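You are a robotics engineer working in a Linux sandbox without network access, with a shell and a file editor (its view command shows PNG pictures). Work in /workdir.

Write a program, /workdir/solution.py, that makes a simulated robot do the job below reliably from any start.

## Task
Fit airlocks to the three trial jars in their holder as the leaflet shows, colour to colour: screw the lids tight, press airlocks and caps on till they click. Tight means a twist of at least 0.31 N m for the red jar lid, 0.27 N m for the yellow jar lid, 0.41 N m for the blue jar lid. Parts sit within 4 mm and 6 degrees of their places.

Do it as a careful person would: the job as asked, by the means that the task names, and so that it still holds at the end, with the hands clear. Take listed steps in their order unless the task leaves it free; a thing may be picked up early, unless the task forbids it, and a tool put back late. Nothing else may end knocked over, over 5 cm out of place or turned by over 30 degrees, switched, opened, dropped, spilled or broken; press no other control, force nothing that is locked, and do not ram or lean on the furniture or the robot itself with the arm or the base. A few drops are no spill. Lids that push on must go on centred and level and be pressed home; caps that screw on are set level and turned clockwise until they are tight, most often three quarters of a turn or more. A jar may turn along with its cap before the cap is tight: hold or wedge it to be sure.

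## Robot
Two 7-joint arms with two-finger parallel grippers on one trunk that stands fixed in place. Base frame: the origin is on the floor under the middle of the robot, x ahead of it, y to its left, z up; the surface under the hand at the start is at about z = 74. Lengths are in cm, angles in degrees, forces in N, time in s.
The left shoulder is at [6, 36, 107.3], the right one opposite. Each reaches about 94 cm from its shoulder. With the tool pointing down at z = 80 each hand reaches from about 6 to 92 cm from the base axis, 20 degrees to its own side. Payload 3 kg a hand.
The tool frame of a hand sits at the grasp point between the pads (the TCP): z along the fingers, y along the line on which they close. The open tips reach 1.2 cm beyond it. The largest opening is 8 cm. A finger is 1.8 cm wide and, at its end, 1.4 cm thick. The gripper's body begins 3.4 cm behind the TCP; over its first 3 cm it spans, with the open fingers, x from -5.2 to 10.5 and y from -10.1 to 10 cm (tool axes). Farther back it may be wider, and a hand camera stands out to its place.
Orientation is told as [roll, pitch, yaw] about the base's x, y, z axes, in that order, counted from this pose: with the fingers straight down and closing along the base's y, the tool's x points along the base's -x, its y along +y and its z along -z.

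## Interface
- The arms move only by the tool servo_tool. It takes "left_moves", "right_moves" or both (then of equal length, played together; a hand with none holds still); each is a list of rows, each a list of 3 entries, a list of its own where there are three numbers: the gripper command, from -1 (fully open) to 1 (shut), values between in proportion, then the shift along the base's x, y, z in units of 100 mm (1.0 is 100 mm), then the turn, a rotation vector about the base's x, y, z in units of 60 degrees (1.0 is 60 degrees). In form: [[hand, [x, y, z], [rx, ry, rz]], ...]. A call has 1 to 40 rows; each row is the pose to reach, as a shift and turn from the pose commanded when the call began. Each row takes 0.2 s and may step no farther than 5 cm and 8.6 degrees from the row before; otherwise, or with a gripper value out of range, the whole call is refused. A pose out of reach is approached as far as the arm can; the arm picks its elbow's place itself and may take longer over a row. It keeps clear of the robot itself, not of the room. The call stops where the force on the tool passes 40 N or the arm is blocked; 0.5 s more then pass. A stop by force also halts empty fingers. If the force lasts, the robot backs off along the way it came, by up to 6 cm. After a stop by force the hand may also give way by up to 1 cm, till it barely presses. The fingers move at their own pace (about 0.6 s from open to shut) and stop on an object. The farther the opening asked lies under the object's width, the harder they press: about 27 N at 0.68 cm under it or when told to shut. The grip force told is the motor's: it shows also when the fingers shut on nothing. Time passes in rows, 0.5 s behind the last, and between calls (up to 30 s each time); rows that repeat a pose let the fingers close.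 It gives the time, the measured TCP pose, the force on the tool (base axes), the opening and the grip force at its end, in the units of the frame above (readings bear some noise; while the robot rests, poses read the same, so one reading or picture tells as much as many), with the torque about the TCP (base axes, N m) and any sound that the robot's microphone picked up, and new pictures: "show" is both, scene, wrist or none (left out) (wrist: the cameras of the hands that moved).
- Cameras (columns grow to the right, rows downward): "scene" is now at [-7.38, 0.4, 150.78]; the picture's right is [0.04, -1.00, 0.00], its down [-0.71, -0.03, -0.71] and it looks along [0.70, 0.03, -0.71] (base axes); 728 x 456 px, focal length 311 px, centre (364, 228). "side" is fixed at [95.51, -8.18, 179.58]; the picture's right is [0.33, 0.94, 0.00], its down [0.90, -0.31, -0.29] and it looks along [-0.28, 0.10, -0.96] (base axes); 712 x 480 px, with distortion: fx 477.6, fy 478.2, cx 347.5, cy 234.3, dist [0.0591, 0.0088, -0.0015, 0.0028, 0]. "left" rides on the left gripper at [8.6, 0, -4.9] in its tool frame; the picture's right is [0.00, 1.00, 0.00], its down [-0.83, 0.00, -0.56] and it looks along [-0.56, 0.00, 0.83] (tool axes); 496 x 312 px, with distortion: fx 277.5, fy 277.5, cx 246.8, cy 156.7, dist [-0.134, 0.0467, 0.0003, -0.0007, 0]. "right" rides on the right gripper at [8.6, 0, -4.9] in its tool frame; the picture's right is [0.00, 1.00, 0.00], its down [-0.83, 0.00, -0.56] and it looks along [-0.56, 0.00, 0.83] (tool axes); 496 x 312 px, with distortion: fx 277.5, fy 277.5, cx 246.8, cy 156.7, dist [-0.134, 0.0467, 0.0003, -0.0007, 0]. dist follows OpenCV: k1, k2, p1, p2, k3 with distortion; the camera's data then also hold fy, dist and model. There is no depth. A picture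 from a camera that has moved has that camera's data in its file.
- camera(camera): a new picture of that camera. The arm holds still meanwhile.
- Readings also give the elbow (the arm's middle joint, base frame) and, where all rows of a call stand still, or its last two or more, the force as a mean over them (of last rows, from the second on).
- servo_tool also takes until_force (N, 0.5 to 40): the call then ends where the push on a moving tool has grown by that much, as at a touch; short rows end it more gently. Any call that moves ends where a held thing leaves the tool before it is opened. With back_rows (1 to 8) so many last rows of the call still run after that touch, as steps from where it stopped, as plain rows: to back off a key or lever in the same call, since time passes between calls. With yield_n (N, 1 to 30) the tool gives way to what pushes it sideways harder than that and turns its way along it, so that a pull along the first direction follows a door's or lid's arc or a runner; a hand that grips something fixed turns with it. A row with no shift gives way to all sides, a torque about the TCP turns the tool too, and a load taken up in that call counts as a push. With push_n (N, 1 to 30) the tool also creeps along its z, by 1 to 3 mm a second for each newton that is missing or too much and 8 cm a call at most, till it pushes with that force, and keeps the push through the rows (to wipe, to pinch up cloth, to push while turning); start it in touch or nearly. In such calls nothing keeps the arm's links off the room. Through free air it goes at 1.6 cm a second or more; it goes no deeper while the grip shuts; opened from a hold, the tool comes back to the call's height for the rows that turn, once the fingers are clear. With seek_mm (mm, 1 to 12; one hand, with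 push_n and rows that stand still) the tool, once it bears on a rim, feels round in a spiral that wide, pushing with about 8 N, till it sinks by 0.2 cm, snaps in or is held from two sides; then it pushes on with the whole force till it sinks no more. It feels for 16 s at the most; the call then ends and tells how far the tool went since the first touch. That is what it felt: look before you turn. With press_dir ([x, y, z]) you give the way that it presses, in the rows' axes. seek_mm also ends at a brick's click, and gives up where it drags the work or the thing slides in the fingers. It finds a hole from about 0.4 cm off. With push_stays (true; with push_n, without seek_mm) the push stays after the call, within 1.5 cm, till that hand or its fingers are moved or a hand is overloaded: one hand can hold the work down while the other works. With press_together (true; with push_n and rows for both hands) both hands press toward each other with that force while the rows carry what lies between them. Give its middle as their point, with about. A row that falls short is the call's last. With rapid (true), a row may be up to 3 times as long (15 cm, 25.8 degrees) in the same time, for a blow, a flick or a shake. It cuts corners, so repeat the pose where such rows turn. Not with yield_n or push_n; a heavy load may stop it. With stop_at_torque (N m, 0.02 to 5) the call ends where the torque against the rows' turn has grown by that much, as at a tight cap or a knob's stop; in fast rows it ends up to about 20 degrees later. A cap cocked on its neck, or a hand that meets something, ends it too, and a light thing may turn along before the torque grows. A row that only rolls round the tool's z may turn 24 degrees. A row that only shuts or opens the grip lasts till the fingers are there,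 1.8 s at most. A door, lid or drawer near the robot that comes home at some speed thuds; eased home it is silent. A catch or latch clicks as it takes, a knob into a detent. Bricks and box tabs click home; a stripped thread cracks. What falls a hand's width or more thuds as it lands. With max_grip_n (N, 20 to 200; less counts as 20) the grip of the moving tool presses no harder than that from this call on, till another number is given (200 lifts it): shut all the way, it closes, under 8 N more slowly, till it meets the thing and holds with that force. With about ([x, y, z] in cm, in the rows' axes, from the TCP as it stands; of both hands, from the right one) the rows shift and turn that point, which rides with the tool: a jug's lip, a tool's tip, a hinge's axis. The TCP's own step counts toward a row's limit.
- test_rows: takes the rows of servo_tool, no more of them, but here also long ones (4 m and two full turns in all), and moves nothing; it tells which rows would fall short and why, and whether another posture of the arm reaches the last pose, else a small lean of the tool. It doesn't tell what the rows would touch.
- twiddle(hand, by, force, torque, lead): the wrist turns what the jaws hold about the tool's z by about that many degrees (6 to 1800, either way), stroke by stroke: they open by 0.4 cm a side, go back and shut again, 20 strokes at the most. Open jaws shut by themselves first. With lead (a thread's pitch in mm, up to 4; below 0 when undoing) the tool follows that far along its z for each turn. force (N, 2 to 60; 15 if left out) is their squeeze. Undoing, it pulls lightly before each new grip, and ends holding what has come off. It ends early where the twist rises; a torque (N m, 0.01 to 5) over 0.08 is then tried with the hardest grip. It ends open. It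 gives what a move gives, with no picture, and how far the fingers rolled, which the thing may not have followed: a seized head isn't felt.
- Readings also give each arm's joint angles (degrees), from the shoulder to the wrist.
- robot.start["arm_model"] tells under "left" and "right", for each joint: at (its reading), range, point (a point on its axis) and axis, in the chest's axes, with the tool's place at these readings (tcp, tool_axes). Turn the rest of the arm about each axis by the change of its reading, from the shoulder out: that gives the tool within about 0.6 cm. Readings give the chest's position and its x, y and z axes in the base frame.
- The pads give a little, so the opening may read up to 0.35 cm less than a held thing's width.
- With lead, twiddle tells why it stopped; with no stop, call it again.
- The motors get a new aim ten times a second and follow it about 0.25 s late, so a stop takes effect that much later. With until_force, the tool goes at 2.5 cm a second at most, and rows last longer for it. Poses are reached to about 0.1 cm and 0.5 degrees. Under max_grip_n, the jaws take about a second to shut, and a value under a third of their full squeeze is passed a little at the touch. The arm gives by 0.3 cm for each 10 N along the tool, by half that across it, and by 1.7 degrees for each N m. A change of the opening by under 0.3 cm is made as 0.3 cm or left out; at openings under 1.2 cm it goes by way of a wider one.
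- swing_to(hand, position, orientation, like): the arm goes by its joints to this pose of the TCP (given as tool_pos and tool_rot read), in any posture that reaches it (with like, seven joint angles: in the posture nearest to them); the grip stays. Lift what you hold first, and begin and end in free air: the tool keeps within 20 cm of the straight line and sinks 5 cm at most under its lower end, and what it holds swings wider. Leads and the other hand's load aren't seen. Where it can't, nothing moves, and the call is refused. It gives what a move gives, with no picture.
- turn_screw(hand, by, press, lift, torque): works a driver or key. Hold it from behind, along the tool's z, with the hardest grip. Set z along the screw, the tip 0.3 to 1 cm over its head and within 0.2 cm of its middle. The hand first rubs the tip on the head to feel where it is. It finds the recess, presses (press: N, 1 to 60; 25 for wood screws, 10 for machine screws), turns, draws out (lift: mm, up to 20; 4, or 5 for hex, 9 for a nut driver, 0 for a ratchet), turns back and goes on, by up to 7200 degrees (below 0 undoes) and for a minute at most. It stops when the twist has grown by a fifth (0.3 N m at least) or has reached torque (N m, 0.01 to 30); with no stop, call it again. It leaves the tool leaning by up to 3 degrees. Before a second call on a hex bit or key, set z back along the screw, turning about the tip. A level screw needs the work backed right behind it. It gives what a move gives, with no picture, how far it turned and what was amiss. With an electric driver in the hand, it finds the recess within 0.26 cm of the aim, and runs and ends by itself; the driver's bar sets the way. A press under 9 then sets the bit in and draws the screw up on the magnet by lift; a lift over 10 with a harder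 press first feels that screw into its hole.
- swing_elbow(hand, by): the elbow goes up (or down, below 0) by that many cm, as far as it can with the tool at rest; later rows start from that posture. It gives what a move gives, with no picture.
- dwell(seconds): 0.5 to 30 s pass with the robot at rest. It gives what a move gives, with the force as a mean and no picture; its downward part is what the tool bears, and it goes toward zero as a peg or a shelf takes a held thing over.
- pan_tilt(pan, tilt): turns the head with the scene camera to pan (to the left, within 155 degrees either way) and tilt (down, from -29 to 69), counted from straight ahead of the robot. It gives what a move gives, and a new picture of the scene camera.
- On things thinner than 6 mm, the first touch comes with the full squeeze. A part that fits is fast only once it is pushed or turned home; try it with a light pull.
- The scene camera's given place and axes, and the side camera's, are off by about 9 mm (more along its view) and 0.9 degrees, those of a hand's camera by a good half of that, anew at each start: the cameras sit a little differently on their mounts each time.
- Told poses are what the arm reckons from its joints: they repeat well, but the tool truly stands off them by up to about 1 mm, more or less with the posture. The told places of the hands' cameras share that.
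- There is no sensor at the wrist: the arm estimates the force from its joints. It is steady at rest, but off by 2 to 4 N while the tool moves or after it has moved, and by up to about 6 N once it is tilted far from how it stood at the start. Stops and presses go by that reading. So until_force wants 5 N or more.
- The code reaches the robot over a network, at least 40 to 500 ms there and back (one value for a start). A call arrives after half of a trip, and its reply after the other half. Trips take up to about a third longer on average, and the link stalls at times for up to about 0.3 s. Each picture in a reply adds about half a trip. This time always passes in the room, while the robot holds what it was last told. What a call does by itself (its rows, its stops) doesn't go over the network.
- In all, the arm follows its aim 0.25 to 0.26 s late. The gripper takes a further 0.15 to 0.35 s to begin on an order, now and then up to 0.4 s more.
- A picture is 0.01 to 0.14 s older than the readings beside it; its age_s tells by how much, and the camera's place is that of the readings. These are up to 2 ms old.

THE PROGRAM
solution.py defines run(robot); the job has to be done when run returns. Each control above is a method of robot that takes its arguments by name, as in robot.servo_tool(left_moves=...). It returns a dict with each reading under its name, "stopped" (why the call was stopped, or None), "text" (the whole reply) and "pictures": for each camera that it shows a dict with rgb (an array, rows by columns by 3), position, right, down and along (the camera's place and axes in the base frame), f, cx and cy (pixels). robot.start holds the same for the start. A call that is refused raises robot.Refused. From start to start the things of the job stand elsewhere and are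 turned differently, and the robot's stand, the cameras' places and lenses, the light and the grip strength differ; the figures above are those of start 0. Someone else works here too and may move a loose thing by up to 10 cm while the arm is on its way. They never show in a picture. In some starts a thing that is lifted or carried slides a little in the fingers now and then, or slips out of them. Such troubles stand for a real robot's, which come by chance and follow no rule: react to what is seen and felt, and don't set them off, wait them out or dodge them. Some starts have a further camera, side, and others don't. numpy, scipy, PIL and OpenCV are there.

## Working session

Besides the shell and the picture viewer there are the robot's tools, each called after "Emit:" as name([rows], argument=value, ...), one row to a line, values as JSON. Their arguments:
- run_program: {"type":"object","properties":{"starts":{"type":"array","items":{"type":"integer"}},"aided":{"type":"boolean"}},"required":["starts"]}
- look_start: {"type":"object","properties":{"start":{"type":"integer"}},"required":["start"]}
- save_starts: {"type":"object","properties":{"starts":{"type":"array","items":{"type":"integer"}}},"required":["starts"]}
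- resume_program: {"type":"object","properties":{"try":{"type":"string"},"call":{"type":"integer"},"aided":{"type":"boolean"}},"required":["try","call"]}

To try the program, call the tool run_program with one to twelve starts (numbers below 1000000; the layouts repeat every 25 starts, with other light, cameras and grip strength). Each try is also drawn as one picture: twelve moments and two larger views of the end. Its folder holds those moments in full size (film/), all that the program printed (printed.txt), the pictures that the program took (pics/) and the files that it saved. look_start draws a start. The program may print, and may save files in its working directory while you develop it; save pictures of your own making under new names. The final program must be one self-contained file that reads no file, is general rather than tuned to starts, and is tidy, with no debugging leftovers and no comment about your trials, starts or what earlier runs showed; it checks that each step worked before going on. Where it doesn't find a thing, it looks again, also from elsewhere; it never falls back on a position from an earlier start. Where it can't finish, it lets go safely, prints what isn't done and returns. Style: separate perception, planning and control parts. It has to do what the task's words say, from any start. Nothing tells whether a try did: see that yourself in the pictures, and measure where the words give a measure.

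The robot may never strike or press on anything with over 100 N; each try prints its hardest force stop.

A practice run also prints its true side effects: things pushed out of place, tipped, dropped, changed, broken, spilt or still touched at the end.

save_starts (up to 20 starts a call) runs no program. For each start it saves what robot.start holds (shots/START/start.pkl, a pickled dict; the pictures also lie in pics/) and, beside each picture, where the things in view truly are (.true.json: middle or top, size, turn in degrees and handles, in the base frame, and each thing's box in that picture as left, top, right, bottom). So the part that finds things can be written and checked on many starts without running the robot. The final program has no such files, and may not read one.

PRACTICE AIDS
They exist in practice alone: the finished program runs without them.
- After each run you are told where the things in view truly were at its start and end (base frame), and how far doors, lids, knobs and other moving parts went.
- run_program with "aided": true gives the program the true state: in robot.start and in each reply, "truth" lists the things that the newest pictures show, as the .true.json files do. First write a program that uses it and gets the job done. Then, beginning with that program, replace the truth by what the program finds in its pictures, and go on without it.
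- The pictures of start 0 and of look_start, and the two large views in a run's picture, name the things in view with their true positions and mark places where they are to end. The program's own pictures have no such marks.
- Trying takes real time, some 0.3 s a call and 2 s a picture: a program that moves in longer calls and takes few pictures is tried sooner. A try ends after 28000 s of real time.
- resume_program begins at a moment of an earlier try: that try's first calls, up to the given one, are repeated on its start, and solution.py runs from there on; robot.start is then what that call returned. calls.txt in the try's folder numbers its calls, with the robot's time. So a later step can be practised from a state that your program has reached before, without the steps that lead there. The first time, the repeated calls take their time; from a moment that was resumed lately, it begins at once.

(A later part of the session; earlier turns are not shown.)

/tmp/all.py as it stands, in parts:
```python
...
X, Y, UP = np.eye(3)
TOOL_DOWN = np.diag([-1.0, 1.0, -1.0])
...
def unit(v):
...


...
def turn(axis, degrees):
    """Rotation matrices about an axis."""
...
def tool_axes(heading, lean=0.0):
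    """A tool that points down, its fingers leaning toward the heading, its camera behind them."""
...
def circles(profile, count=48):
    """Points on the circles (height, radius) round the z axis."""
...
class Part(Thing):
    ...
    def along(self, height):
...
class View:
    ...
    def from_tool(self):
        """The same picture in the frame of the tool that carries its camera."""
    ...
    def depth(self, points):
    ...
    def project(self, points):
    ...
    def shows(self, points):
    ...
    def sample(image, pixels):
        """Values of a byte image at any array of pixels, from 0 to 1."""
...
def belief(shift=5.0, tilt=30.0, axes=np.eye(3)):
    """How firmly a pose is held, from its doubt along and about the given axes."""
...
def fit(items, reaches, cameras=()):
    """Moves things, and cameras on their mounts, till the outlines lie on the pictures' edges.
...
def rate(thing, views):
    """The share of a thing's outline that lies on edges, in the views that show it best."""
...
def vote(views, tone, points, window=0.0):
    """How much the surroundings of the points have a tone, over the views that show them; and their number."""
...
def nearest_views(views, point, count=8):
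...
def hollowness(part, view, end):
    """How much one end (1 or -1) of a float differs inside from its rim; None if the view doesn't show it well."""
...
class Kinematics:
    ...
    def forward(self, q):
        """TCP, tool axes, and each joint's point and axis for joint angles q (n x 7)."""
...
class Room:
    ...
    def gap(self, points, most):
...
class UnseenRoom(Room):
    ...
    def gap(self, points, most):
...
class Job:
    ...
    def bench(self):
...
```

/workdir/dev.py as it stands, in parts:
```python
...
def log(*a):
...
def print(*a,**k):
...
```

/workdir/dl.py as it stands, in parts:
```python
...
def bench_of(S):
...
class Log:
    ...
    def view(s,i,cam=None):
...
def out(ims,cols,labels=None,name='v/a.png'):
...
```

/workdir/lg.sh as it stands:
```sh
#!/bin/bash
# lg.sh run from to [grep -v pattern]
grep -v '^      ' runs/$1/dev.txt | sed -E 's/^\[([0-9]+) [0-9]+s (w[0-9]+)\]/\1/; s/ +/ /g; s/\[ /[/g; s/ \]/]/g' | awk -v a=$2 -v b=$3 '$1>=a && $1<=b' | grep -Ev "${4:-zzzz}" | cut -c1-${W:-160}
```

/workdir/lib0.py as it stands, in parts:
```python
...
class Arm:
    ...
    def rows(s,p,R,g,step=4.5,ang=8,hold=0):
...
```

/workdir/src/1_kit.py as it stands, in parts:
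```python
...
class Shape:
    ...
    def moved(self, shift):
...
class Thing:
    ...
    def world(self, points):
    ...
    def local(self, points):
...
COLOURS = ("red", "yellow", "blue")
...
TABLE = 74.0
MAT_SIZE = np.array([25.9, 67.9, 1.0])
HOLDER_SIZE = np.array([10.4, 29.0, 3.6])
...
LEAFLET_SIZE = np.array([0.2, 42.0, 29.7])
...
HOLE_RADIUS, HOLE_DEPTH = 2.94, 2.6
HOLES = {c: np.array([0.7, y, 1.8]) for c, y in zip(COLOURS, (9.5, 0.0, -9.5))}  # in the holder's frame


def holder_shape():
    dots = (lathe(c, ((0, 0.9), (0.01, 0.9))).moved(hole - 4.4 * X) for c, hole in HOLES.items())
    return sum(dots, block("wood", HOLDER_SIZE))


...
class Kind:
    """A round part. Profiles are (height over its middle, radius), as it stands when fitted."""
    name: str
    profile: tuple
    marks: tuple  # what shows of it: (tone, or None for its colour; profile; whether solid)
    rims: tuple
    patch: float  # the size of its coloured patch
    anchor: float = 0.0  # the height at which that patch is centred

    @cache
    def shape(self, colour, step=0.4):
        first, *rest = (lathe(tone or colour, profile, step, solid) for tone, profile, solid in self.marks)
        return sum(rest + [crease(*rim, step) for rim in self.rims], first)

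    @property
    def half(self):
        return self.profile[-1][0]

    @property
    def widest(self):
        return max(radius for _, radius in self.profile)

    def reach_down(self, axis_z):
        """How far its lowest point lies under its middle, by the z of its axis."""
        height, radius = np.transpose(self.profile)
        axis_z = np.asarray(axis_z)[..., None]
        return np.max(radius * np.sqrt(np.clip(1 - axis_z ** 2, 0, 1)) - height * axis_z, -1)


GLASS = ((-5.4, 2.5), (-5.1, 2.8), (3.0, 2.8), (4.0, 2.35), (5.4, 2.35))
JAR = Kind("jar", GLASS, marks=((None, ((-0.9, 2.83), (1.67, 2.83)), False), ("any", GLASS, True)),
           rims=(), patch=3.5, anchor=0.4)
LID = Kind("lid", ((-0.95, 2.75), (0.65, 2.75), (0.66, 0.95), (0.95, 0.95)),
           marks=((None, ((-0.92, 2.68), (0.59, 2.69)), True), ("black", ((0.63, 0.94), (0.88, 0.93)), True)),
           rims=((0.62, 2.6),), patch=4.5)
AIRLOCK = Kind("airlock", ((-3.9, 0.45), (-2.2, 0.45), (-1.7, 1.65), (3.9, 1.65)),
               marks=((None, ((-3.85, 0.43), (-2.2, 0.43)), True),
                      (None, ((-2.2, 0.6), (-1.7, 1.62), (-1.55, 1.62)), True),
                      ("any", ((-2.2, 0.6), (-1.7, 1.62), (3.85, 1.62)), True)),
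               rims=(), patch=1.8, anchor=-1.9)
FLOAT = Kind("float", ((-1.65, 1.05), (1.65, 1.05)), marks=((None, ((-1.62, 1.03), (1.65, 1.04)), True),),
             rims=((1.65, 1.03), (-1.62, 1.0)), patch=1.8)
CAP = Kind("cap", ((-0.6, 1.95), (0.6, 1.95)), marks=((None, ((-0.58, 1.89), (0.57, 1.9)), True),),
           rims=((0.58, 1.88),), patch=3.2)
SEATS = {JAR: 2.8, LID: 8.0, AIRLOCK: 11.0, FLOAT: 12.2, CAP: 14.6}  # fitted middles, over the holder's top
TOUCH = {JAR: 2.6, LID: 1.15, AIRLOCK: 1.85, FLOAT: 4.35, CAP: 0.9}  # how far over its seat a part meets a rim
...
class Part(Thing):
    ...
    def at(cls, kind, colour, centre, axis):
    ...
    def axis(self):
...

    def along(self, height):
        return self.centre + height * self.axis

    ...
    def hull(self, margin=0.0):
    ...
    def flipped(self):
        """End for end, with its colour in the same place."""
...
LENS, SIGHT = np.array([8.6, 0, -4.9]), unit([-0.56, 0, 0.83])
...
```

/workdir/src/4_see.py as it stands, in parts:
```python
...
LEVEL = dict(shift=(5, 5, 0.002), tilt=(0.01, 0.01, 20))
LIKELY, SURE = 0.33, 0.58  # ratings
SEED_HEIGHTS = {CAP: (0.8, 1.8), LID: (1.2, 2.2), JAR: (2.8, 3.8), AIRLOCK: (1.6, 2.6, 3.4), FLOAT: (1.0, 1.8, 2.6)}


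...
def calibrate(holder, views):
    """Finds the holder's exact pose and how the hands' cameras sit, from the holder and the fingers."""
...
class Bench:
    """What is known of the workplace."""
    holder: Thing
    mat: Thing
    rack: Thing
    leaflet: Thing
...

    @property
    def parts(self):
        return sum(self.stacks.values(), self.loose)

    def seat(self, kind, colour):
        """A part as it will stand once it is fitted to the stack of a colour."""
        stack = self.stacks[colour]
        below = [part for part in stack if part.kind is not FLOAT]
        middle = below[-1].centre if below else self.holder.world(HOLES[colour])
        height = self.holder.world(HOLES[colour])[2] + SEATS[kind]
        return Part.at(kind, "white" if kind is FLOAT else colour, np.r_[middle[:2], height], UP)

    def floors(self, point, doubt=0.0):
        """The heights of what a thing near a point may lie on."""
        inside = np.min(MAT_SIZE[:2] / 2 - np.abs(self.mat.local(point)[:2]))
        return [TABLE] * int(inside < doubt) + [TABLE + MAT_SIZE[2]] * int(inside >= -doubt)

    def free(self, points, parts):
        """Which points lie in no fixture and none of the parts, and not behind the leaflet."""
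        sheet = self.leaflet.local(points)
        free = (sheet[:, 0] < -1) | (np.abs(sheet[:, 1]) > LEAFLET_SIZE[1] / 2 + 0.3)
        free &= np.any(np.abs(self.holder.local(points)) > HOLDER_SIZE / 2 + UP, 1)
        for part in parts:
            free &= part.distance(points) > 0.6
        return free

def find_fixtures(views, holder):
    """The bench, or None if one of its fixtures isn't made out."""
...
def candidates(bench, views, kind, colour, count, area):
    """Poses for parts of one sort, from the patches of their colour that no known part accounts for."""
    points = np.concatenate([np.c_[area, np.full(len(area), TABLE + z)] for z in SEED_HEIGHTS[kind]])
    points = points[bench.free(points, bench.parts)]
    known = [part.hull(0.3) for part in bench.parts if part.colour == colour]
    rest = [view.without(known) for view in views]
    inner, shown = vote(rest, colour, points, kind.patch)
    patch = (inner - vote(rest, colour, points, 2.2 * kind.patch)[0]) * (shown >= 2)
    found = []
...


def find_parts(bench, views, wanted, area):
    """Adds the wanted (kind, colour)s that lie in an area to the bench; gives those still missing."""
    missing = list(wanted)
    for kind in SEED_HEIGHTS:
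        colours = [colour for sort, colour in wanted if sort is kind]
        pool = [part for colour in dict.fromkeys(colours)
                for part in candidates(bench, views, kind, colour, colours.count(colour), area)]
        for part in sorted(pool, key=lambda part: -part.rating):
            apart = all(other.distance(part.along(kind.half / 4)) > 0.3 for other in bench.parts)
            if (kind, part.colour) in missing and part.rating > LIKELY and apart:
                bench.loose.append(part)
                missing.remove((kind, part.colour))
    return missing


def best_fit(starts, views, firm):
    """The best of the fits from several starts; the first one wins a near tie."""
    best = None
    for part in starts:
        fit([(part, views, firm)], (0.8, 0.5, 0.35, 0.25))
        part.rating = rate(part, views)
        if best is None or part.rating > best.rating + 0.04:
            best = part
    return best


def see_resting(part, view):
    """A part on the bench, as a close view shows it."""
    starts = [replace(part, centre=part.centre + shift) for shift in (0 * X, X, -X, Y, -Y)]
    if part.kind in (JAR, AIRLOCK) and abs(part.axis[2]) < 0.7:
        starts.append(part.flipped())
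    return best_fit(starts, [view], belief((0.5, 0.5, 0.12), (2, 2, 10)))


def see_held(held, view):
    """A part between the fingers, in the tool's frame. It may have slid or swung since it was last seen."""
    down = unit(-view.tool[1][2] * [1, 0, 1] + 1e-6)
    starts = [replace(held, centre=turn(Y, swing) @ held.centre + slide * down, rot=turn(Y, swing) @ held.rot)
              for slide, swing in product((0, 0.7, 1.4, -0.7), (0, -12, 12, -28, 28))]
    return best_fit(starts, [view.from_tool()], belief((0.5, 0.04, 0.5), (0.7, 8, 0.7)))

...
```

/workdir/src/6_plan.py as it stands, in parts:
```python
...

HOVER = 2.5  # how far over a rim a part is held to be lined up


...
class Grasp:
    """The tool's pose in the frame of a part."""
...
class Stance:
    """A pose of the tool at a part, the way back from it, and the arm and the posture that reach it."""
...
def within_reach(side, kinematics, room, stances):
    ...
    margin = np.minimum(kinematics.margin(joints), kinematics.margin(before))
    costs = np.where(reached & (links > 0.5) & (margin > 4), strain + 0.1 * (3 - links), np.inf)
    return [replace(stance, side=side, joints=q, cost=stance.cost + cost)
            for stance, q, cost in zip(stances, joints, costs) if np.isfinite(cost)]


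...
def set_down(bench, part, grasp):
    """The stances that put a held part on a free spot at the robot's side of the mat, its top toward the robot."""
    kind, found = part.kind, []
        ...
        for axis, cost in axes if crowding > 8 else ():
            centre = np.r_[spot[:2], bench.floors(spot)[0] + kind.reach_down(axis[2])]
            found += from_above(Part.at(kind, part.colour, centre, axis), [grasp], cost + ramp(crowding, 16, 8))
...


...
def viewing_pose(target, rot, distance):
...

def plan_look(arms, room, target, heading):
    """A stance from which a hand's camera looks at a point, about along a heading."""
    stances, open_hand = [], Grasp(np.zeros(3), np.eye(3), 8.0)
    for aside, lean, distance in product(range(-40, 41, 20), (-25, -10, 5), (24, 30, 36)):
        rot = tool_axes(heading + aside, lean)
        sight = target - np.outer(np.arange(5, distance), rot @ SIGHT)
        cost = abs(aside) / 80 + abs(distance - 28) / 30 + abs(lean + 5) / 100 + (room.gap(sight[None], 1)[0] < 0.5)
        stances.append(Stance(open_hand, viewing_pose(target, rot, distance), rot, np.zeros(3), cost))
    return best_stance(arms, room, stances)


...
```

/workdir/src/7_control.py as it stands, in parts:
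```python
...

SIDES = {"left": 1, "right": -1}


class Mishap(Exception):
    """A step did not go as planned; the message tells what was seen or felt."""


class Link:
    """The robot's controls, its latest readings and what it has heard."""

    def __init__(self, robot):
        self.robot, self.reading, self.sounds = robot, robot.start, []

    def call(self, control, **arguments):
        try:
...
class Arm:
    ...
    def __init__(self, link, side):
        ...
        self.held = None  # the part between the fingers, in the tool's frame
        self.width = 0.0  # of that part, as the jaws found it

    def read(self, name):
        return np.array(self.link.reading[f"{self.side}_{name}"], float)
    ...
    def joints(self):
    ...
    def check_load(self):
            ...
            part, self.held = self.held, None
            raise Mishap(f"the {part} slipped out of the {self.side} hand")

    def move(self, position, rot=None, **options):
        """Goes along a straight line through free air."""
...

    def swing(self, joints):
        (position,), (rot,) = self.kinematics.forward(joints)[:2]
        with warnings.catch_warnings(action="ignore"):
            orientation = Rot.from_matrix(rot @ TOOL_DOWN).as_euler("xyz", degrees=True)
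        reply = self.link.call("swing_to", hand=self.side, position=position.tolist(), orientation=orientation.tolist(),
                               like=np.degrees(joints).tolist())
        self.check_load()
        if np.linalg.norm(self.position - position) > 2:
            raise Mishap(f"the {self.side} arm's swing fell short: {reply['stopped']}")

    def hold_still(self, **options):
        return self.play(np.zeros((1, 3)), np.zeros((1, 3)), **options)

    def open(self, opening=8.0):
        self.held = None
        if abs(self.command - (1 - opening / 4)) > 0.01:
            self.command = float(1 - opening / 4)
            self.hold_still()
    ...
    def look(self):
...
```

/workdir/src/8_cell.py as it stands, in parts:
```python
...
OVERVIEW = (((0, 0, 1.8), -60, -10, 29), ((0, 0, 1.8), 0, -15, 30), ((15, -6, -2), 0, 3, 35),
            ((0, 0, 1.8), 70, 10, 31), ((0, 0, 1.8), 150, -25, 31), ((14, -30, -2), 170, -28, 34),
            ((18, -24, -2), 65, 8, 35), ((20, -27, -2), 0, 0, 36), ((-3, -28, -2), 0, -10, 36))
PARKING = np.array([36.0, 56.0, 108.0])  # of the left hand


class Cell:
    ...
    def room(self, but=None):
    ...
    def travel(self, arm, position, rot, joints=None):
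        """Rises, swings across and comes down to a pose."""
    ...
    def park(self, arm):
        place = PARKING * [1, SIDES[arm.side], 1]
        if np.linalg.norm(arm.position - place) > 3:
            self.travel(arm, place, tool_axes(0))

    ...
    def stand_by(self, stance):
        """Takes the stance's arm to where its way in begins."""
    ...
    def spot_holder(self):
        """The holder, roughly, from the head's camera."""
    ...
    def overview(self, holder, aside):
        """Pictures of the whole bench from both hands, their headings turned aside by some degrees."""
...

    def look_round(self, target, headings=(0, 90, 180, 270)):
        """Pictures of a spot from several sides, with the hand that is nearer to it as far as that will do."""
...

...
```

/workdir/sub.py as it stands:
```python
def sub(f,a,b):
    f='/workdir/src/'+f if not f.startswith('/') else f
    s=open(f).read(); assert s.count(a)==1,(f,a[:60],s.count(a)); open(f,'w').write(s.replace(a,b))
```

```bash
cd /workdir && python3 - <<'E'
from sub import sub
sub('1_kit.py','''           marks=((None, ((-0.92, 2.68), (0.59, 2.69)), True), ("black", ((0.63, 0.94), (0.88, 0.93)), True)),
           rims=((0.62, 2.6),), patch=4.5)''','''           marks=((None, ((-0.85, 2.72), (0.54, 2.72)), True), ("black", ((0.63, 0.945), (0.93, 0.945)), True)),
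           rims=((0.56, 2.7),), patch=4.5, likely=0.45)''')
sub('1_kit.py','''(None, ((-2.2, 0.6), (-1.7, 1.62), (-1.55, 1.62)), True),
                      ("any", ((-2.2, 0.6), (-1.7, 1.62), (3.85, 1.62)), True)),
               rims=(), patch=1.8, anchor=-1.9)''','''(None, ((-2.2, 0.6), (-1.65, 1.63), (-1.5, 1.63)), True),
                      ("any", ((-2.2, 0.6), (-1.65, 1.63), (3.86, 1.63)), True)),
               rims=(), patch=1.8, likely=0.33, anchor=-1.9)''')
sub('1_kit.py','''((-1.62, 1.03), (1.65, 1.04)), True),),
             rims=((1.65, 1.03), (-1.62, 1.0)), patch=1.8)''','''((-1.6, 1.06), (1.63, 1.06)), True),),
             rims=((1.63, 1.05), (-1.6, 1.02)), patch=1.8, likely=0.45)''')
sub('1_kit.py','''((-0.58, 1.89), (0.57, 1.9)), True),),
           rims=((0.58, 1.88),), patch=3.2)''','''((-0.56, 1.93), (0.56, 1.93)), True),),
           rims=((0.57, 1.92),), patch=3.2, likely=0.45)''')
sub('1_kit.py','''((-0.9, 2.83), (1.67, 2.83)), False), ("any", GLASS, True)),
           rims=(), patch=3.5, anchor=0.4)''','''((-0.88, 2.84), (1.68, 2.84)), False), ("any", GLASS, True)),
           rims=(), patch=3.5, likely=0.38, anchor=0.4)''')
sub('1_kit.py','''    patch: float  # the size of its coloured patch
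''','''    patch: float  # the size of its coloured patch
    likely: float  # the rating from which it counts as seen
''')
E
export OMP_NUM_THREADS=1; grep -h "check\|END" runs/018_start4/dev.txt runs/018_start16/dev.txt | sed -E 's/ +/ /g' | cut -c1-150; grep -h '^      ' runs/018_start*/dev.txt | awk '{print $2,$3}' | sort | awk '{a[$1]=a[$1]" "substr($2,3)} END{for(k in a) print k,a[k]}' | cut -c1-300
cat > t12.py <<'E'
from dl import *
L=Log('018_start4')
S=L.states[0]; B=bench_of(S); V=[L.view(i) for i in range(18)]
for p in B.loose:
    if p.kind is FLOAT:
        print(p.centre,p.axis,[[round(h,2) for v in V if (h:=hollowness(p,v,e)) is not None] for e in(1,-1)])
S=[s for s in L.states if s['n']==937][0];B=bench_of(S);V=[L.view(i) for i in range(272,290)]
for p in B.loose:
    if p.kind is FLOAT:
        print(p.centre,p.axis,[[round(h,2) for v in V if (h:=hollowness(p,v,e)) is not None] for e in(1,-1)])
S=[s for s in L.states if s['n']==868][0];B=bench_of(S);V=[L.view(i) for i in range(250,268)]
for p in B.loose:
    if p.kind is FLOAT:
        print(p.centre,p.axis,[[round(h,2) for v in V if (h:=hollowness(p,v,e)) is not None] for e in(1,-1)])
L=Log('018_start16')
if L.states:
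  S=L.states[0]; B=bench_of(S); V=[L.view(i) for i in range(len(L.views)) if L.views[i]['n']<=S['n']][-18:]
  for p in B.loose:
    if p.kind is FLOAT:
        print(p.centre,p.axis,[[round(h,2) for v in V if (h:=hollowness(p,v,e)) is not None] for e in(1,-1)])
E
python3 t12.py
```

```text
[295 605s w1009] check v107 yellow jar r0.80 at [59.53 1.02 81.61] t0.6 ERR[-0.17 0.02 0.21] t0
[333 682s w1137] check v116 red jar r0.66 at [59.81 10.57 81.4 ] t2.5 ERR[ 0.11 0.07 -0. ] t0
[351 711s w1196] check v119 blue jar r0.60 at [59.71 -8.76 81.37] t3.5 ERR[-0.09 -0.26 -0.03] t0
[379 767s w1327] check v122 yellow lid r0.81 at [59.94 0.82 86.67] t0.9 ERR[-0.06 -0.08 0.07] t0
[408 825s w1452] check v125 blue lid r0.82 at [59.78 -8.57 86.7 ] t0.8 ERR[-0.02 0.03 0.1 ] t0
[437 884s w1582] check v128 red lid r0.85 at [59.95 10.38 86.71] t0.7 ERR[ 0.05 -0.02 0.11] t0
[516 1016s w1848] check v135 yellow airlock r0.43 at [60.52 -0.28 89.84] t4.6 ERR[ 0.72 -1.28 0.24] t0
[536 1048s w1912] check v138 red airlock r0.49 at [59.99 10.27 89.7 ] t1.7 ERR[-0.01 -0.03 0.1 ] t0
[1366 2776s w4811] END cpu 500
[197 320s w417] END cpu 15
jar  .67 .68 .68 .69 .69 .69 .69 .70 .71 .71 .71 .72 .72 .73 .74 .75
cap  .77 .79 .79 .82 .83 .83 .83 .83 .83 .84 .84 .84 .84 .84 .84 .84 .84 .84 .84 .85 .85 .85 .85 .85 .85 .85 .85 .85 .85 .85 .85 .85 .85 .85 .85 .85 .85 .85 .85 .86 .86 .86 .86 .86 .86 .86 .86 .87 .87 .88 .90
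lid  .79 .79 .81 .81 .81 .81 .82 .83 .83 .84 .84 .84 .84 .85 .85
airlock  .50 .51 .52 .52 .53 .53 .54 .54 .54 .54 .54 .54 .54 .55 .55 .55 .56 .56 .57 .57 .57 .59 .69 .70 .70 .71 .71
float  .37 .38 .40 .44 .44 .44 .44 .44 .45 .45 .46 .47 .47 .47 .47 .47 .48 .48 .63 .64 .64 .64 .64 .64 .64 .65 .65 .66 .66 .66 .67 .67 .67 .68 .69 .74 .74 .75 .75 .77 .78 .78 .80 .80 .81 .82 .82 .82 .83 .84 .85 .85 .86 .86 .86 .86 .86 .86 .86 .87 .87 .87 .88
[ 68.07 -22.72  76.65] [ 0. -0.  1.] [[0.21, 0.13, 0.5, 0.1, 0.47, 0.57, 0.44, 0.28, 0.45, 0.45], []]
[67.63 -9.14 76.65] [0. 0. 1.] [[0.35, 0.26, 0.39, 0.46, 0.55, 0.66, 0.49, 0.22, 0.3, 0.47, 0.35, 0.12, 0.18, 0.34], []]
[ 64.92 -35.16  75.05] [-0.07 -1.   -0.  ] [[], [0.22, 0.73]]
[ 68.06 -22.73  76.65] [ 0. -0.  1.] [[0.31, 0.23, 0.24, 0.18, 0.15, 0.24, 0.2, 0.1, 0.19, 0.16, 0.11, 0.16], []]
[ 43.14 -26.19  75.05] [-1.   -0.01  0.  ] [[], [0.3]]
[67.68 -9.12 76.65] [ 0. -0.  1.] [[0.24, 0.24, 0.09, 0.09, 0.19, 0.25, 0.25, 0.23, 0.19, 0.2, 0.19, 0.23, 0.16, 0.23], []]
[ 43.1  -26.16  75.05] [-1.  0.  0.] [[], [0.36]]
[67.69 -9.15 76.65] [-0.  0.  1.] [[0.44, 0.43, 0.23, 0.46, 0.19, 0.16, 0.24, 0.33, 0.18, 0.19, 0.19, 0.25, 0.19], []]
[82.25 20.31 75.05] [-0.03 -1.    0.  ] [[0.04, 0.05, 0.03, 0.04, 0.03, 0.02, 0.05, 0.09, 0.02], [0.45]]
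```

```bash
cd /workdir && grep -h '^      white' runs/018_start4/dev.txt | sed -E 's/ +/ /g' | awk '$3<"r0.5"' | cut -c1-110 | head -8;  W=170 ./lg.sh 018_start4 1060 1200 'way' | head -40
```

```text
 white float r0.47 at [82.25 20.31 75.05] t90.0 ERR[14.55 29.41 -1.55] t0
 white float r0.45 at [82.21 15.79 75.05] t90.0 ERR[14.51 24.89 -1.55] t0
 white float r0.48 at [82.25 20.27 75.05] t90.0 ERR[14.55 29.37 -1.55] t0
 white float r0.48 at [82.21 15.32 75.05] t90.0 ERR[14.51 24.42 -1.55] t0 
 white float r0.45 at [82.17 2.85 75.05] t90.0 ERR[14.47 11.95 -1.55] t0
 white float r0.46 at [ 57.18 -43.22 75.05] t90.0 ERR[-10.52 -34.12 -1.55] t0 
 white float r0.44 at [ 82.22 -18.23 75.05] t90.0 ERR[14.52 -9.13 -1.55] t0
 white float r0.44 at [ 82.22 -18.23 75.05] t90.0 ERR[14.52 -9.13 -1.55] t0 
1060 held v332 white float r0.80 at [60.08 0.88 97.73] t2.4 ERR[-0.02 -0.02 0.03] t1 moved [-0.12 0. -0.04] 2.3 w2.03
1060 hollow v332 end1 0.09
1060 base v332 yellow airlock r0.44 at [59.87 1.08 89.6] t0.0 ERR[0.07 0.08 -0.] t0 moved [-0.08 0.22 0.]
1062 feel 7 short 0.70 [59.8 0.99 95.71] F [0.5 0.2 -2.] white float r0.80 at [59.88 1.08 94.05] t0.2 ERR[-0.02 -0.02 -0.05] t2
1065 feel 7 short 0.72 [60.03 0.99 95.73] F [-2.1 -0.7 -1.4] white float r0.80 at [60.12 1.08 94.07] t0.1 ERR[0.02 0.08 -0.03] t2
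1068 feel 7 short 0.71 [59.6 0.98 95.72] F [-0.4 1.2 0.8] white float r0.80 at [59.69 1.07 94.06] t0.1 ERR[-0.01 -0.03 -0.04] t2
1071 feel 7 short 0.73 [59.98 1.27 95.74] F [0.1 0.8 -0.3] white float r0.80 at [60.07 1.36 94.08] t0.1 ERR[0.07 0.06 -0.02] t1
1074 feel 7 short 0.68 [59.71 0.77 95.69] F [-0.5 -0.2 -2.1] white float r0.80 at [59.81 0.86 94.03] t0.3 ERR[0.01 0.06 -0.07] t1
1077 feel 7 short 0.71 [59.68 1.25 95.72] F [-0.3 1.3 -0.8] white float r0.80 at [59.77 1.33 94.06] t0.3 ERR[0.07 0.03 -0.04] t1
1080 feel 7 short 0.71 [59.94 0.77 95.72] F [-2.5 1.7 -1.3] white float r0.80 at [60.03 0.86 94.06] t0.2 ERR[0.03 0.06 -0.04] t1
1084 held v333 white float r0.76 at [59.81 1.09 97.64] t1.1 ERR[0.01 -0.01 0.04] t1 moved [0.06 0.01 -0.04] 1.3 w2.03
1084 hollow v333 end1 0.10
1084 base v333 yellow airlock r0.41 at [59.82 1.09 89.6] t0.0 ERR[0.02 -0.01 -0.] t0 moved [-0.05 0.01 0.]
1086 feel 7 short 1.78 [60.27 1.06 96.83] F [-1.7 0.5 0.3] white float r0.76 at [60.34 1.13 95.2] t0.1 ERR[-0.06 0.03 0.] t2
1089 feel 7 short 0.68 [59.39 1.02 95.73] F [-2.2 0.5 0.5] white float r0.76 at [59.45 1.09 94.1] t0.1 ERR[-0.05 -0.01 0.] t2
1092 feel 7 short 1.77 [60.05 1.48 96.82] F [-2.6 0.8 1.4] white float r0.76 at [60.12 1.55 95.19] t0.2 ERR[0.02 0.05 -0.01] t2
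1095 feel 7 short 0.66 [59.61 0.65 95.71] F [-1.2 2.4 -0.1] white float r0.76 at [59.67 0.71 94.08] t0.5 ERR[-0.03 0.01 -0.02] t1
1098 feel 7 short 1.78 [59.56 1.45 96.83] F [-0.8 3.7 -1.1] white float r0.76 at [59.63 1.52 95.2] t0.2 ERR[0.03 0.02 0.] t2
1101 feel 7 short 1.80 [60.08 0.58 96.85] F [-2.2 2.4 -1.] white float r0.76 at [60.14 0.65 95.22] t0.3 ERR[0.04 0.05 0.02] t1
1103 PRINT the white float doesn't go into its seat
1105 held v334 white float r0.78 at [59.78 1.07 100.68] t0.4 ERR[-0.02 -0.03 -0.02] t1 moved [0.02 -0. 0.01] 0.2 w2.03
1105 hollow v334 end1 0.11
1108 feel 6 short 0.42 [34.96 36.95 77.3] F [-2.1 0.4 0.] white float r0.78 at [35. 37.02 75.67] t0.1 ERR[-0. 0.02 -0.03] t1
1151 base v337 red airlock r0.38 at [59.92 10.26 89.61] t0.4 ERR[-0.08 -0.04 0.01] t0 moved [-0.1 -0.06 0.01]
1151 base v346 yellow airlock r0.47 at [59.81 1.04 89.62] t0.4 ERR[0.01 -0.06 0.02] t0 moved [-0. -0.04 0.02]
1151 base v346 blue lid r0.78 at [59.62 -8.5 86.6] t0.3 ERR[-0.08 -0. 0.] t0 moved [-0.36 -0.02 0.]
1151 find_parts 9s v335..352 missing [] 
1151 PLAN 10.8s white float -> red right cost 1.43 open 3.7 w2.1 off [0. 0. 1.7] slant 20 lean 20
1154 rest v353 white float r0.81 at [67.84 -9.16 76.7] t0.7 ERR[0.14 -0.06 0.1] t0 moved [0.18 -0.03 0.05] 1
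1154 hollow v353 end1 0.14
1154 PLAN 5.7s blue airlock -> None right cost 1.03 open 4.9 w3.3 off [0.3 0. -0.8] slant 70 lean 20
1159 rest v354 blue airlock r0.65 at [70.11 -15.4 76.68] t92.8 ERR[0.01 -0.2 -0.02] t90 moved [-0.07 -0.02 0.02] 5
1161 feel 10 short 0.07 [70.2 -14.66 77.04] F [-1.2 0.8 -1.4] None
1162 shut 3.17/3.30 F28.7
1164 held v355 blue airlock r0.65 at [70.17 -15.28 80.81] t92.8 ERR[0.07 -0.08 0.31] t90 moved [0.19 0.03 -0.11] 0.3 w3.17
1167 held v356 blue airlock r0.63 at [70.12 -15.26 104.86] t92.4 ERR[0.02 -0.06 0.26] t90 moved [0.02 -0. -0.01] 0.5 w3.17
1168 feel 6 short 0.06 [70.25 -14.69 90.03] F [-0.4 1.7 0.1] blue airlock r0.63 at [70.17 -15.29 89.85] t92.4 ERR[0.07 0.01 0.25] t90
1169 heard thud
```

```bash
cd /workdir && cat > t12.py <<'E'
from dl import *
L=Log('018_start4'); ims=[];lab=[]
def crops(V,c):
    for v in V:
        if v.shows(np.array([c]))[0]:
            p=v.project(np.array(c)); s=int(2.6*v.focal[0]/v.depth(np.array(c)))
            im=cv2.getRectSubPix(v.rgb[:,:,::-1].copy(),(2*s,2*s),tuple(map(float,p))); ims.append(cv2.resize(im,(120,120),interpolation=cv2.INTER_CUBIC)); lab.append(str(v.idx))
crops([L.view(i) for i in range(18)],[64.92,-35.16,75.05])
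crops([L.view(i) for i in range(272,290)],[43.14,-26.19,75.05])
crops([L.view(i) for i in range(250,270)],[82.25,20.31,75.05])
crops([L.view(i) for i in (268,269,270)],[43.14,-26.19,75.05])
out(ims,9,lab)
E
python3 t12.py
```

```text
(no output)
```

View /workdir/v/a.png

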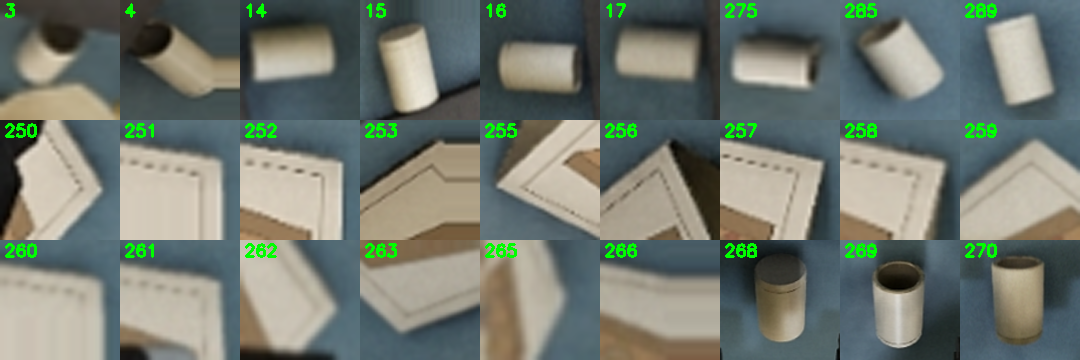

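```bash
cd /workdir && cat > t13.py <<'E'
from dl import *
L=Log('018_start4')
S=[s for s in L.states if s['n']==1151][0];B=bench_of(S);V=[L.view(i) for i in range(335,353)]
ims=[]
for c in ('yellow','red'):
    seat=B.seat(FLOAT,c); W=nearest_views(V,seat.centre)
    r=[]
    for v in W:
        p=replace(seat); fit([(p,[v],belief(.15,2))],(.5,.35,.25)); r.append((v.idx,round(np.linalg.norm(v.position-p.centre)),round(rate(p,[v]),2)))
        q=v.project(seat.centre); s=int(5*v.focal[0]/v.depth(seat.centre)); ims.append(cv2.resize(cv2.getRectSubPix(v.rgb[:,:,::-1].copy(),(2*s,2*s),tuple(map(float,q))),(130,130),interpolation=cv2.INTER_CUBIC))
    p=replace(seat); fit([(p,W,belief(.15,2))],(.5,.35,.25)); print(c,r,rate(p,W),vote(W,'white',seat.along(np.array([[0.],[1.65]])),1))
for i in(135,138,332,333,334):
    v=L.view(i); seat=B.seat(FLOAT,'red' if i==138 else 'yellow'); p=replace(seat); fit([(p,[v],belief(.15,2))],(.5,.35,.25)); print(i,rate(p,[v]))
    q=v.project(seat.centre); s=int(5*v.focal[0]/v.depth(seat.centre)); ims.append(cv2.resize(cv2.getRectSubPix(v.rgb[:,:,::-1].copy(),(2*s,2*s),tuple(map(float,q))),(130,130),interpolation=cv2.INTER_CUBIC))
out(ims,8)
E
OMP_NUM_THREADS=1 python3 t13.py
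```

```text
yellow [(346, 15, 0.69), (337, 18, 0.56), (339, 19, 0.76), (335, 19, 0.7), (336, 19, 0.66), (344, 20, 0.61), (348, 20, 0.76), (345, 20, 0.66)] 0.661372148609289 (array([0.72, 0.96]), array([8., 8.]))
red [(337, 14, 0.27), (344, 16, 0.17), (338, 16, 0.36), (346, 18, 0.15), (336, 20, 0.28), (339, 21, 0.17), (345, 21, 0.29), (348, 23, 0.27)] 0.24997367186930514 (array([0.19, 0.14]), array([8., 7.]))
135 0.1894822800368272
138 0.3679280561995694
332 0.5982340723250388
333 0.6120319838612908
334 0.533412220572198
```

View /workdir/v/a.png

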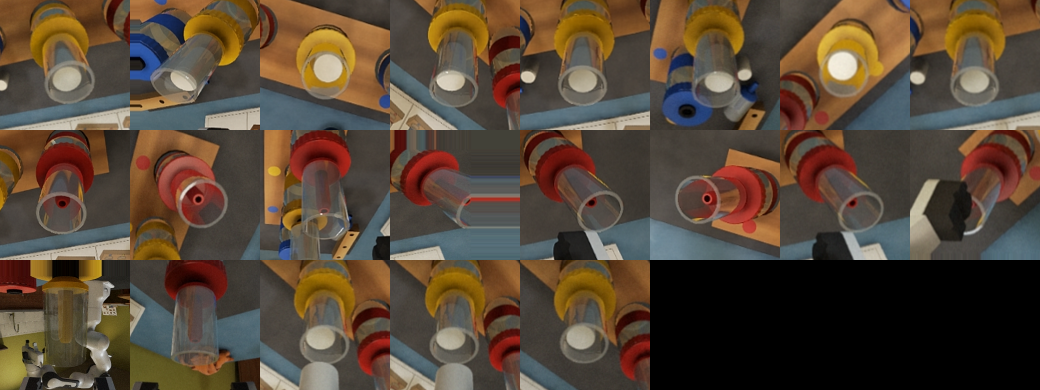

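```bash
cd /workdir && cp -r src src_018 && python3 - <<'E'
from sub import sub
sub('1_kit.py','likely=0.33, anchor','likely=0.3, anchor')
sub('1_kit.py','''    def along(self, height):''','''    @property
    def seen(self):
        return self.rating > self.kind.likely

    def along(self, height):''')
# ---- seeing
sub('4_see.py','''LIKELY, SURE = 0.33, 0.58  # ratings
''','''LIKELY, SURE = 0.33, 0.58  # ratings
HOLLOW = 0.4  # the hollowness from which a float's end is its open one
''')
sub('4_see.py','''    def floors(self, point, doubt=0.0):
        """The heights of what a thing near a point may lie on."""
        inside = np.min(MAT_SIZE[:2] / 2 - np.abs(self.mat.local(point)[:2]))
        return [TABLE] * int(inside < doubt) + [TABLE + MAT_SIZE[2]] * int(inside >= -doubt)

    def free(self, points, parts):
        """Which points lie in no fixture and none of the parts, and not behind the leaflet."""
        sheet = self.leaflet.local(points)
        free = (sheet[:, 0] < -1) | (np.abs(sheet[:, 1]) > LEAFLET_SIZE[1] / 2 + 0.3)
        free &= np.any(np.abs(self.holder.local(points)) > HOLDER_SIZE / 2 + UP, 1)
''','''    def floors(self, point, doubt=0.0):
        """The heights of what a thing near a point may lie on."""
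        mat, holder = (np.min(size[:2] / 2 - np.abs(thing.local(point)[:2]))
                       for thing, size in ((self.mat, MAT_SIZE), (self.holder, HOLDER_SIZE)))
        levels = TABLE + np.cumsum([0, MAT_SIZE[2], HOLDER_SIZE[2]])
        return levels[[mat < doubt, mat >= -doubt and holder < doubt, holder >= -doubt]]

    def free(self, points, parts):
        """Which points lie in no fixture and none of the parts, and not behind the leaflet."""
        sheet = self.leaflet.local(points)
        free = (sheet[:, 0] < -0.6) | (np.abs(sheet[:, 1]) > LEAFLET_SIZE[1] / 2 + 0.3)
        free &= np.any(np.abs(self.holder.local(points)) > HOLDER_SIZE / 2 + 0.2, 1)
''')
sub('4_see.py','''        stack = self.stacks[colour]
        below = [part for part in stack if part.kind is not FLOAT]
        middle = below[-1].centre if below else self.holder.world(HOLES[colour])
        height = self.holder.world(HOLES[colour])[2] + SEATS[kind]
        return Part.at(kind, "white" if kind is FLOAT else colour, np.r_[middle[:2], height], UP)
''','''        hole, stack = self.holder.world(HOLES[colour]), self.stacks[colour]
        middle = stack[0].centre if stack else hole
        return Part.at(kind, "white" if kind is FLOAT else colour, np.r_[middle[:2], hole[2] + SEATS[kind]], UP)

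    def shift_stack(self, colour, shift):
        for part in self.stacks[colour]:
            part.centre = part.centre + shift * [1, 1, 0]
''')
sub('4_see.py','''    points = np.concatenate([np.c_[area, np.full(len(area), TABLE + z)] for z in SEED_HEIGHTS[kind]])
    points = points[bench.free(points, bench.parts)]
    known = [part.hull(0.3) for part in bench.parts if part.colour == colour]
''','''    points = np.concatenate([np.c_[area, np.full(len(area), TABLE + z)] for z in SEED_HEIGHTS[kind]])
    points[np.all(np.abs(bench.holder.local(points)[:, :2]) < HOLDER_SIZE[:2] / 2, 1), 2] += HOLDER_SIZE[2]
    points = points[bench.free(points, bench.parts)]
    known = [part.hull(0.3) for part in bench.parts if part.colour == colour]
    known += [bench.holder.world(hole + DOT + circles([(0, 1.2)])) for hole in HOLES.values()]
''')
sub('1_kit.py','''  # in the holder's frame
''','''  # in the holder's frame
DOT = -4.4 * X  # from a hole to its colour mark
''')
sub('1_kit.py','.moved(hole - 4.4 * X)','.moved(hole + DOT)')
s=open('src/4_see.py').read()
s=s[:s.index('def find_parts(')]+'''def find_parts(bench, views, wanted, area):
    """The parts of the wanted (kind, colour)s that lie in an area; they are added to the bench."""
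    missing, found = list(wanted), []
    for kind in SEED_HEIGHTS:
        colours = [colour for sort, colour in wanted if sort is kind]
        pool = [part for colour in dict.fromkeys(colours)
                for part in candidates(bench, views, kind, colour, colours.count(colour), area)]
        for part in sorted(pool, key=lambda part: -part.rating):
            apart = all(other.distance(part.along(kind.half / 4)) > 0.3 for other in bench.parts)
            if (kind, part.colour) in missing and part.seen and apart and bench.free(part.centre[None], [])[0]:
                missing.remove((kind, part.colour))
                found.append(part)
                bench.loose.append(part)
    return found


def best_fit(trials, views):
    """The best fit of several (start, belief in it); an earlier one wins a near tie."""
    best = None
    for start, firm in trials:
        part = replace(start)
        fit([(part, views, firm)], (0.8, 0.5, 0.35, 0.25))
        part.rating = rate(part, views)
        if best is None or part.rating > best.rating + 0.05:
            best = part
    return best


def see_resting(part, view):
    """A part on the bench, as a close view shows it."""
    starts = [replace(part, centre=part.centre + shift) for shift in (0 * X, X, -X, Y, -Y)]
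    if part.kind in (JAR, AIRLOCK) and abs(part.axis[2]) < 0.7:
        starts.append(part.flipped())
    trials = [(start, belief((0.5, 0.5, 0.04), (1, 1, 10))) for start in starts]
    return best_fit(trials + [(part, belief(0.5, 8))], [view])


def see_held(held, view):
    """A part between the fingers, in the tool's frame. It may have slid or swung since it was last seen."""
    down = unit(-view.tool[1][2] * [1, 0, 1] + 1e-6)
    starts = [replace(held, centre=turn(Y, swing) @ held.centre + slide * down, rot=turn(Y, swing) @ held.rot)
              for slide, swing in product((0, 0.7, 1.4, -0.7), (0, -12, 12, -28, 28))]
    trials = [(start, belief((0.5, 0.04, 0.5), (0.7, 8, 0.7))) for start in starts]
    return best_fit([(held, belief((0.12, 0.03, 0.1), (0.7, 1.5, 0.7)))] + trials, [view.from_tool()])


def upright(doubt):
    """The belief in a thing that stands upright at a known height."""
    return belief((doubt, doubt, 0.02), 0.4)


def see_fitted(part, views):
    """A part of a stack, if it sits there."""
    return best_fit([(part, upright(0.2))], nearest_views(views, part.centre))


def see_stack(stack, view):
    """Its lid and airlock, else its jar, as one thing: how far it stands from where it was, and its rating."""
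    parts = [part for part in stack if part.kind in (LID, AIRLOCK)] or stack
    first, *rest = (part.shape.moved(part.centre - stack[0].centre) for part in parts)
    whole = Thing(sum(rest, first), stack[0].centre, np.eye(3))
    if view.shows(whole.world(whole.shape.point)).mean() < 0.25:
        return np.zeros(3), None
    whole = best_fit([(whole, upright(0.15 if rest else 0.3))], [view])
    return whole.centre - stack[0].centre, whole.rating


def hollowness(part, view, end):
    """How much one end (1 or -1) of a float differs inside from its rim; None if the view doesn't show it well."""
    rim, inside = (part.world(circles([(end * FLOAT.half, radius)], 24)) for radius in (0.95, 0.55))
    shown = view.shows(rim) & view.shows(inside)
    if end * part.axis @ unit(view.position - part.along(end * FLOAT.half)) < 0.4 or shown.sum() < 10:
        return None
    rim, inside = (view.sample(view.smooth, view.project(points[shown])).mean(1) + 0.02 for points in (rim, inside))
    return float(np.mean(np.abs(np.log(rim / inside))))


def closed_end_up(part, view):
    """A float with its axis toward its closed end; None where a close view shows neither end."""
    for end in (1, -1):
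        hollow = hollowness(part, view, end)
        if hollow is not None:
            return part.flipped() if (hollow > HOLLOW) == (end > 0) else part
    return None


def follow_holder(bench, guess, views):
    """Finds the holder anew near a guess and takes the stacks along."""
    old, holder = bench.holder, replace(bench.holder, centre=guess.centre, rot=guess.rot)
    fit([(holder, views, belief(**LEVEL))], (3, 1.5, 0.6, 0.3))
    if rate(holder, views) > LIKELY:
        bench.holder = holder
        for part in sum(bench.stacks.values(), []):
            part.centre = holder.world(old.local(part.centre))


def review_stack(bench, colour, views):
    """Strikes off the parts that have left a stack, and looks whether its next part has been left on it."""
    stack = bench.stacks[colour]
    while stack and not see_fitted(stack[-1], views).seen:
        stack.pop()
    for kind in list(SEATS)[len(stack):][:1]:
        seat = bench.seat(kind, colour)
        perched = [(replace(seat, centre=seat.along(share * TOUCH[kind]), rot=turn(UP, heading) @ turn(Y, lean)),
                    belief(0.6, 10)) for share in (0.4, 1) for heading, lean in ((0, 0), (0, 15), (120, 15), (240, 15))]
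        part = best_fit([(seat, upright(0.2))] + perched, nearest_views(views, seat.centre, 5))
        if part.rating > kind.likely + 0.08:
            home = kind in (JAR, FLOAT) and np.linalg.norm(part.centre - seat.centre) < 0.5
            stack.append(seat) if home else bench.loose.append(part)
'''
open('src/4_see.py','w').write(s)
sub('4_see.py','''            stack.append(seat) if home else bench.loose.append(part)
''','''            (stack if home else bench.loose).append(seat if home else part)
''')
# ---- planning
sub('6_plan.py','''HOVER = 2.5  # how far over a rim a part is held to be lined up
''','''SIDES = {"left": 1, "right": -1}
PARKING = {side: np.array([36.0, 56.0 * sign, 108.0]) for side, sign in SIDES.items()}
HOVER = 2.5  # how far over a rim a part is held to be lined up
''')
sub('7_control.py','''SIDES = {"left": 1, "right": -1}


class Mishap(Exception):
    """A step did not go as planned; the message tells what was seen or felt."""
''','''class Mishap(Exception):
    """A step did not go as planned; the message tells what was seen or felt."""


class Lost(Mishap):
    """A part isn't where it was; it is likely to lie near the given place."""

    def __init__(self, message, place):
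        super().__init__(message)
        self.place = place
''')
sub('8_cell.py','''PARKING = np.array([36.0, 56.0, 108.0])  # of the left hand
''','')
sub('8_cell.py','''        place = PARKING * [1, SIDES[arm.side], 1]
        if np.linalg.norm(arm.position - place) > 3:
            self.travel(arm, place, tool_axes(0))''','''        if np.linalg.norm(arm.position - PARKING[arm.side]) > 3:
            self.travel(arm, PARKING[arm.side], tool_axes(0))''')
sub('6_plan.py','''    costs = np.where(reached & (links > 0.5) & (margin > 4), strain + 0.1 * (3 - links), np.inf)
''','''    apart = np.linalg.norm((positions - PARKING[side] * [1, -1, 1])[:, :2], axis=1) > 33
    costs = np.where(reached & apart & (links > 0.5) & (margin > 4), strain + 0.1 * (3 - links), np.inf)
''')
sub('6_plan.py','''"""The stances that put a held part on a free spot at the robot's side of the mat, its top toward the robot."""''','''"""The stances that hold a part just over a free spot at the robot's side of the mat, its top toward the robot."""''')
sub('6_plan.py','bench.floors(spot)[0] + kind.reach_down(axis[2])]','bench.floors(spot)[0] + kind.reach_down(axis[2]) + 0.5]')
sub('6_plan.py','''def plan_look(arms, room, target, heading):
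    """A stance from which a hand's camera looks at a point, about along a heading."""
    stances, open_hand = [], Grasp(np.zeros(3), np.eye(3), 8.0)
    for aside, lean, distance in product(range(-40, 41, 20), (-25, -10, 5), (24, 30, 36)):
        rot = tool_axes(heading + aside, lean)
        sight = target - np.outer(np.arange(5, distance), rot @ SIGHT)
        cost = abs(aside) / 80 + abs(distance - 28) / 30 + abs(lean + 5) / 100 + (room.gap(sight[None], 1)[0] < 0.5)
        stances.append(Stance(open_hand, viewing_pose(target, rot, distance), rot, np.zeros(3), cost))
''','''def plan_look(arms, room, target, heading, lean, distance):
    """A stance from which a hand's camera looks at a point, about with a heading, a lean and from a distance."""
    stances, open_hand = [], Grasp(np.zeros(3), np.eye(3), 8.0)
    for aside, more, scale in product(range(-40, 41, 20), (-15, 0, 15), (1, 1.25, 1.5)):
        rot = tool_axes(heading + aside, lean + more)
        sight = target - np.outer(np.arange(4, distance * scale), rot @ SIGHT)
        cost = abs(aside) / 80 + abs(more) / 100 + scale + (room.gap(sight[None], 1)[0] < 0.5)
        stances.append(Stance(open_hand, viewing_pose(target, rot, distance * scale), rot, np.zeros(3), cost))
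''')
# ---- control
sub('7_control.py','''        self.width = 0.0  # of that part, as the jaws found it
''','''        self.width = 0.0  # of that part, as the jaws found it
        self.source = None  # the stance at which it was taken
''')
sub('7_control.py','''            raise Mishap(f"the {part} slipped out of the {self.side} hand")''','''            raise Lost(f"the {part} slipped out of the {self.side} hand", self.position)''')
sub('7_control.py','''    def swing(self, joints):
        (position,), (rot,) = self.kinematics.forward(joints)[:2]
        with warnings.catch_warnings(action="ignore"):
            orientation = Rot.from_matrix(rot @ TOOL_DOWN).as_euler("xyz", degrees=True)
        reply = self.link.call("swing_to", hand=self.side, position=position.tolist(), orientation=orientation.tolist(),
                               like=np.degrees(joints).tolist())
        self.check_load()
        if np.linalg.norm(self.position - position) > 2:
            raise Mishap(f"the {self.side} arm's swing fell short: {reply['stopped']}")
''','''    def swing(self, joints):
        """Goes to a posture by the joints. Where that is refused, the tool follows the same way by rows."""
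        count = 2 + int(np.abs(joints - self.joints).max() / 0.6)
        positions, rots = self.kinematics.forward(np.linspace(self.joints, joints, count))[:2]
        with warnings.catch_warnings(action="ignore"):
            orientation = Rot.from_matrix(rots[-1] @ TOOL_DOWN).as_euler("xyz", degrees=True)
        try:
            reply = self.link.call("swing_to", hand=self.side, position=positions[-1].tolist(),
                                   orientation=orientation.tolist(), like=np.degrees(joints).tolist())
        except Mishap:
            for position, rot in zip(positions[1:], rots[1:]):
                self.move(position, rot)
            return
        self.check_load()
        if np.linalg.norm(self.position - positions[-1]) > 2:
            raise Mishap(f"the {self.side} arm's swing fell short: {reply['stopped']}")
''')
s=open('src/8_cell.py').read()
s=s[:s.index('    def look_round(')]+'''    def look_round(self, target, headings=(0, 90, 180, 270), lean=-8, distance=27):
        """Yields pictures of a spot from several sides, with the hand that is nearer to it as far as that will do."""
        arms = sorted(self.arms.values(), key=lambda arm: np.linalg.norm(arm.position - target))
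        for heading in headings:
            stances = (plan_look({arm.side: arm.kinematics}, self.room(), target, heading, lean, distance) for arm in arms)
            stance = next(filter(None, stances), None)
            if stance:
                with suppress(Mishap):
                    arm = self.stand_by(stance)
                    arm.open()
                    yield arm.look()

    def survey(self, aside=0):
        """Finds the fixtures and checks the stacks; forgets the loose parts. Gives the pictures."""
        holder = self.bench.holder if self.bench and not aside else self.spot_holder()
        views = self.overview(holder, aside)
        if len(views) < len(OVERVIEW):
            raise Mishap("too few pictures of the bench could be taken")
        if self.bench:
            self.bench.loose = []
            follow_holder(self.bench, holder, views)
            for colour in COLOURS:
                review_stack(self.bench, colour, views)
        else:
            calibrate(holder, views)
            self.bench = find_fixtures(views, holder) if holder.rating > SURE else None
        if not self.bench:
            raise Mishap("the holder, the mat, the rack and the leaflet weren't all made out")
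        return views
'''
open('src/8_cell.py','w').write(s)
E
```

```text
(no output)
```

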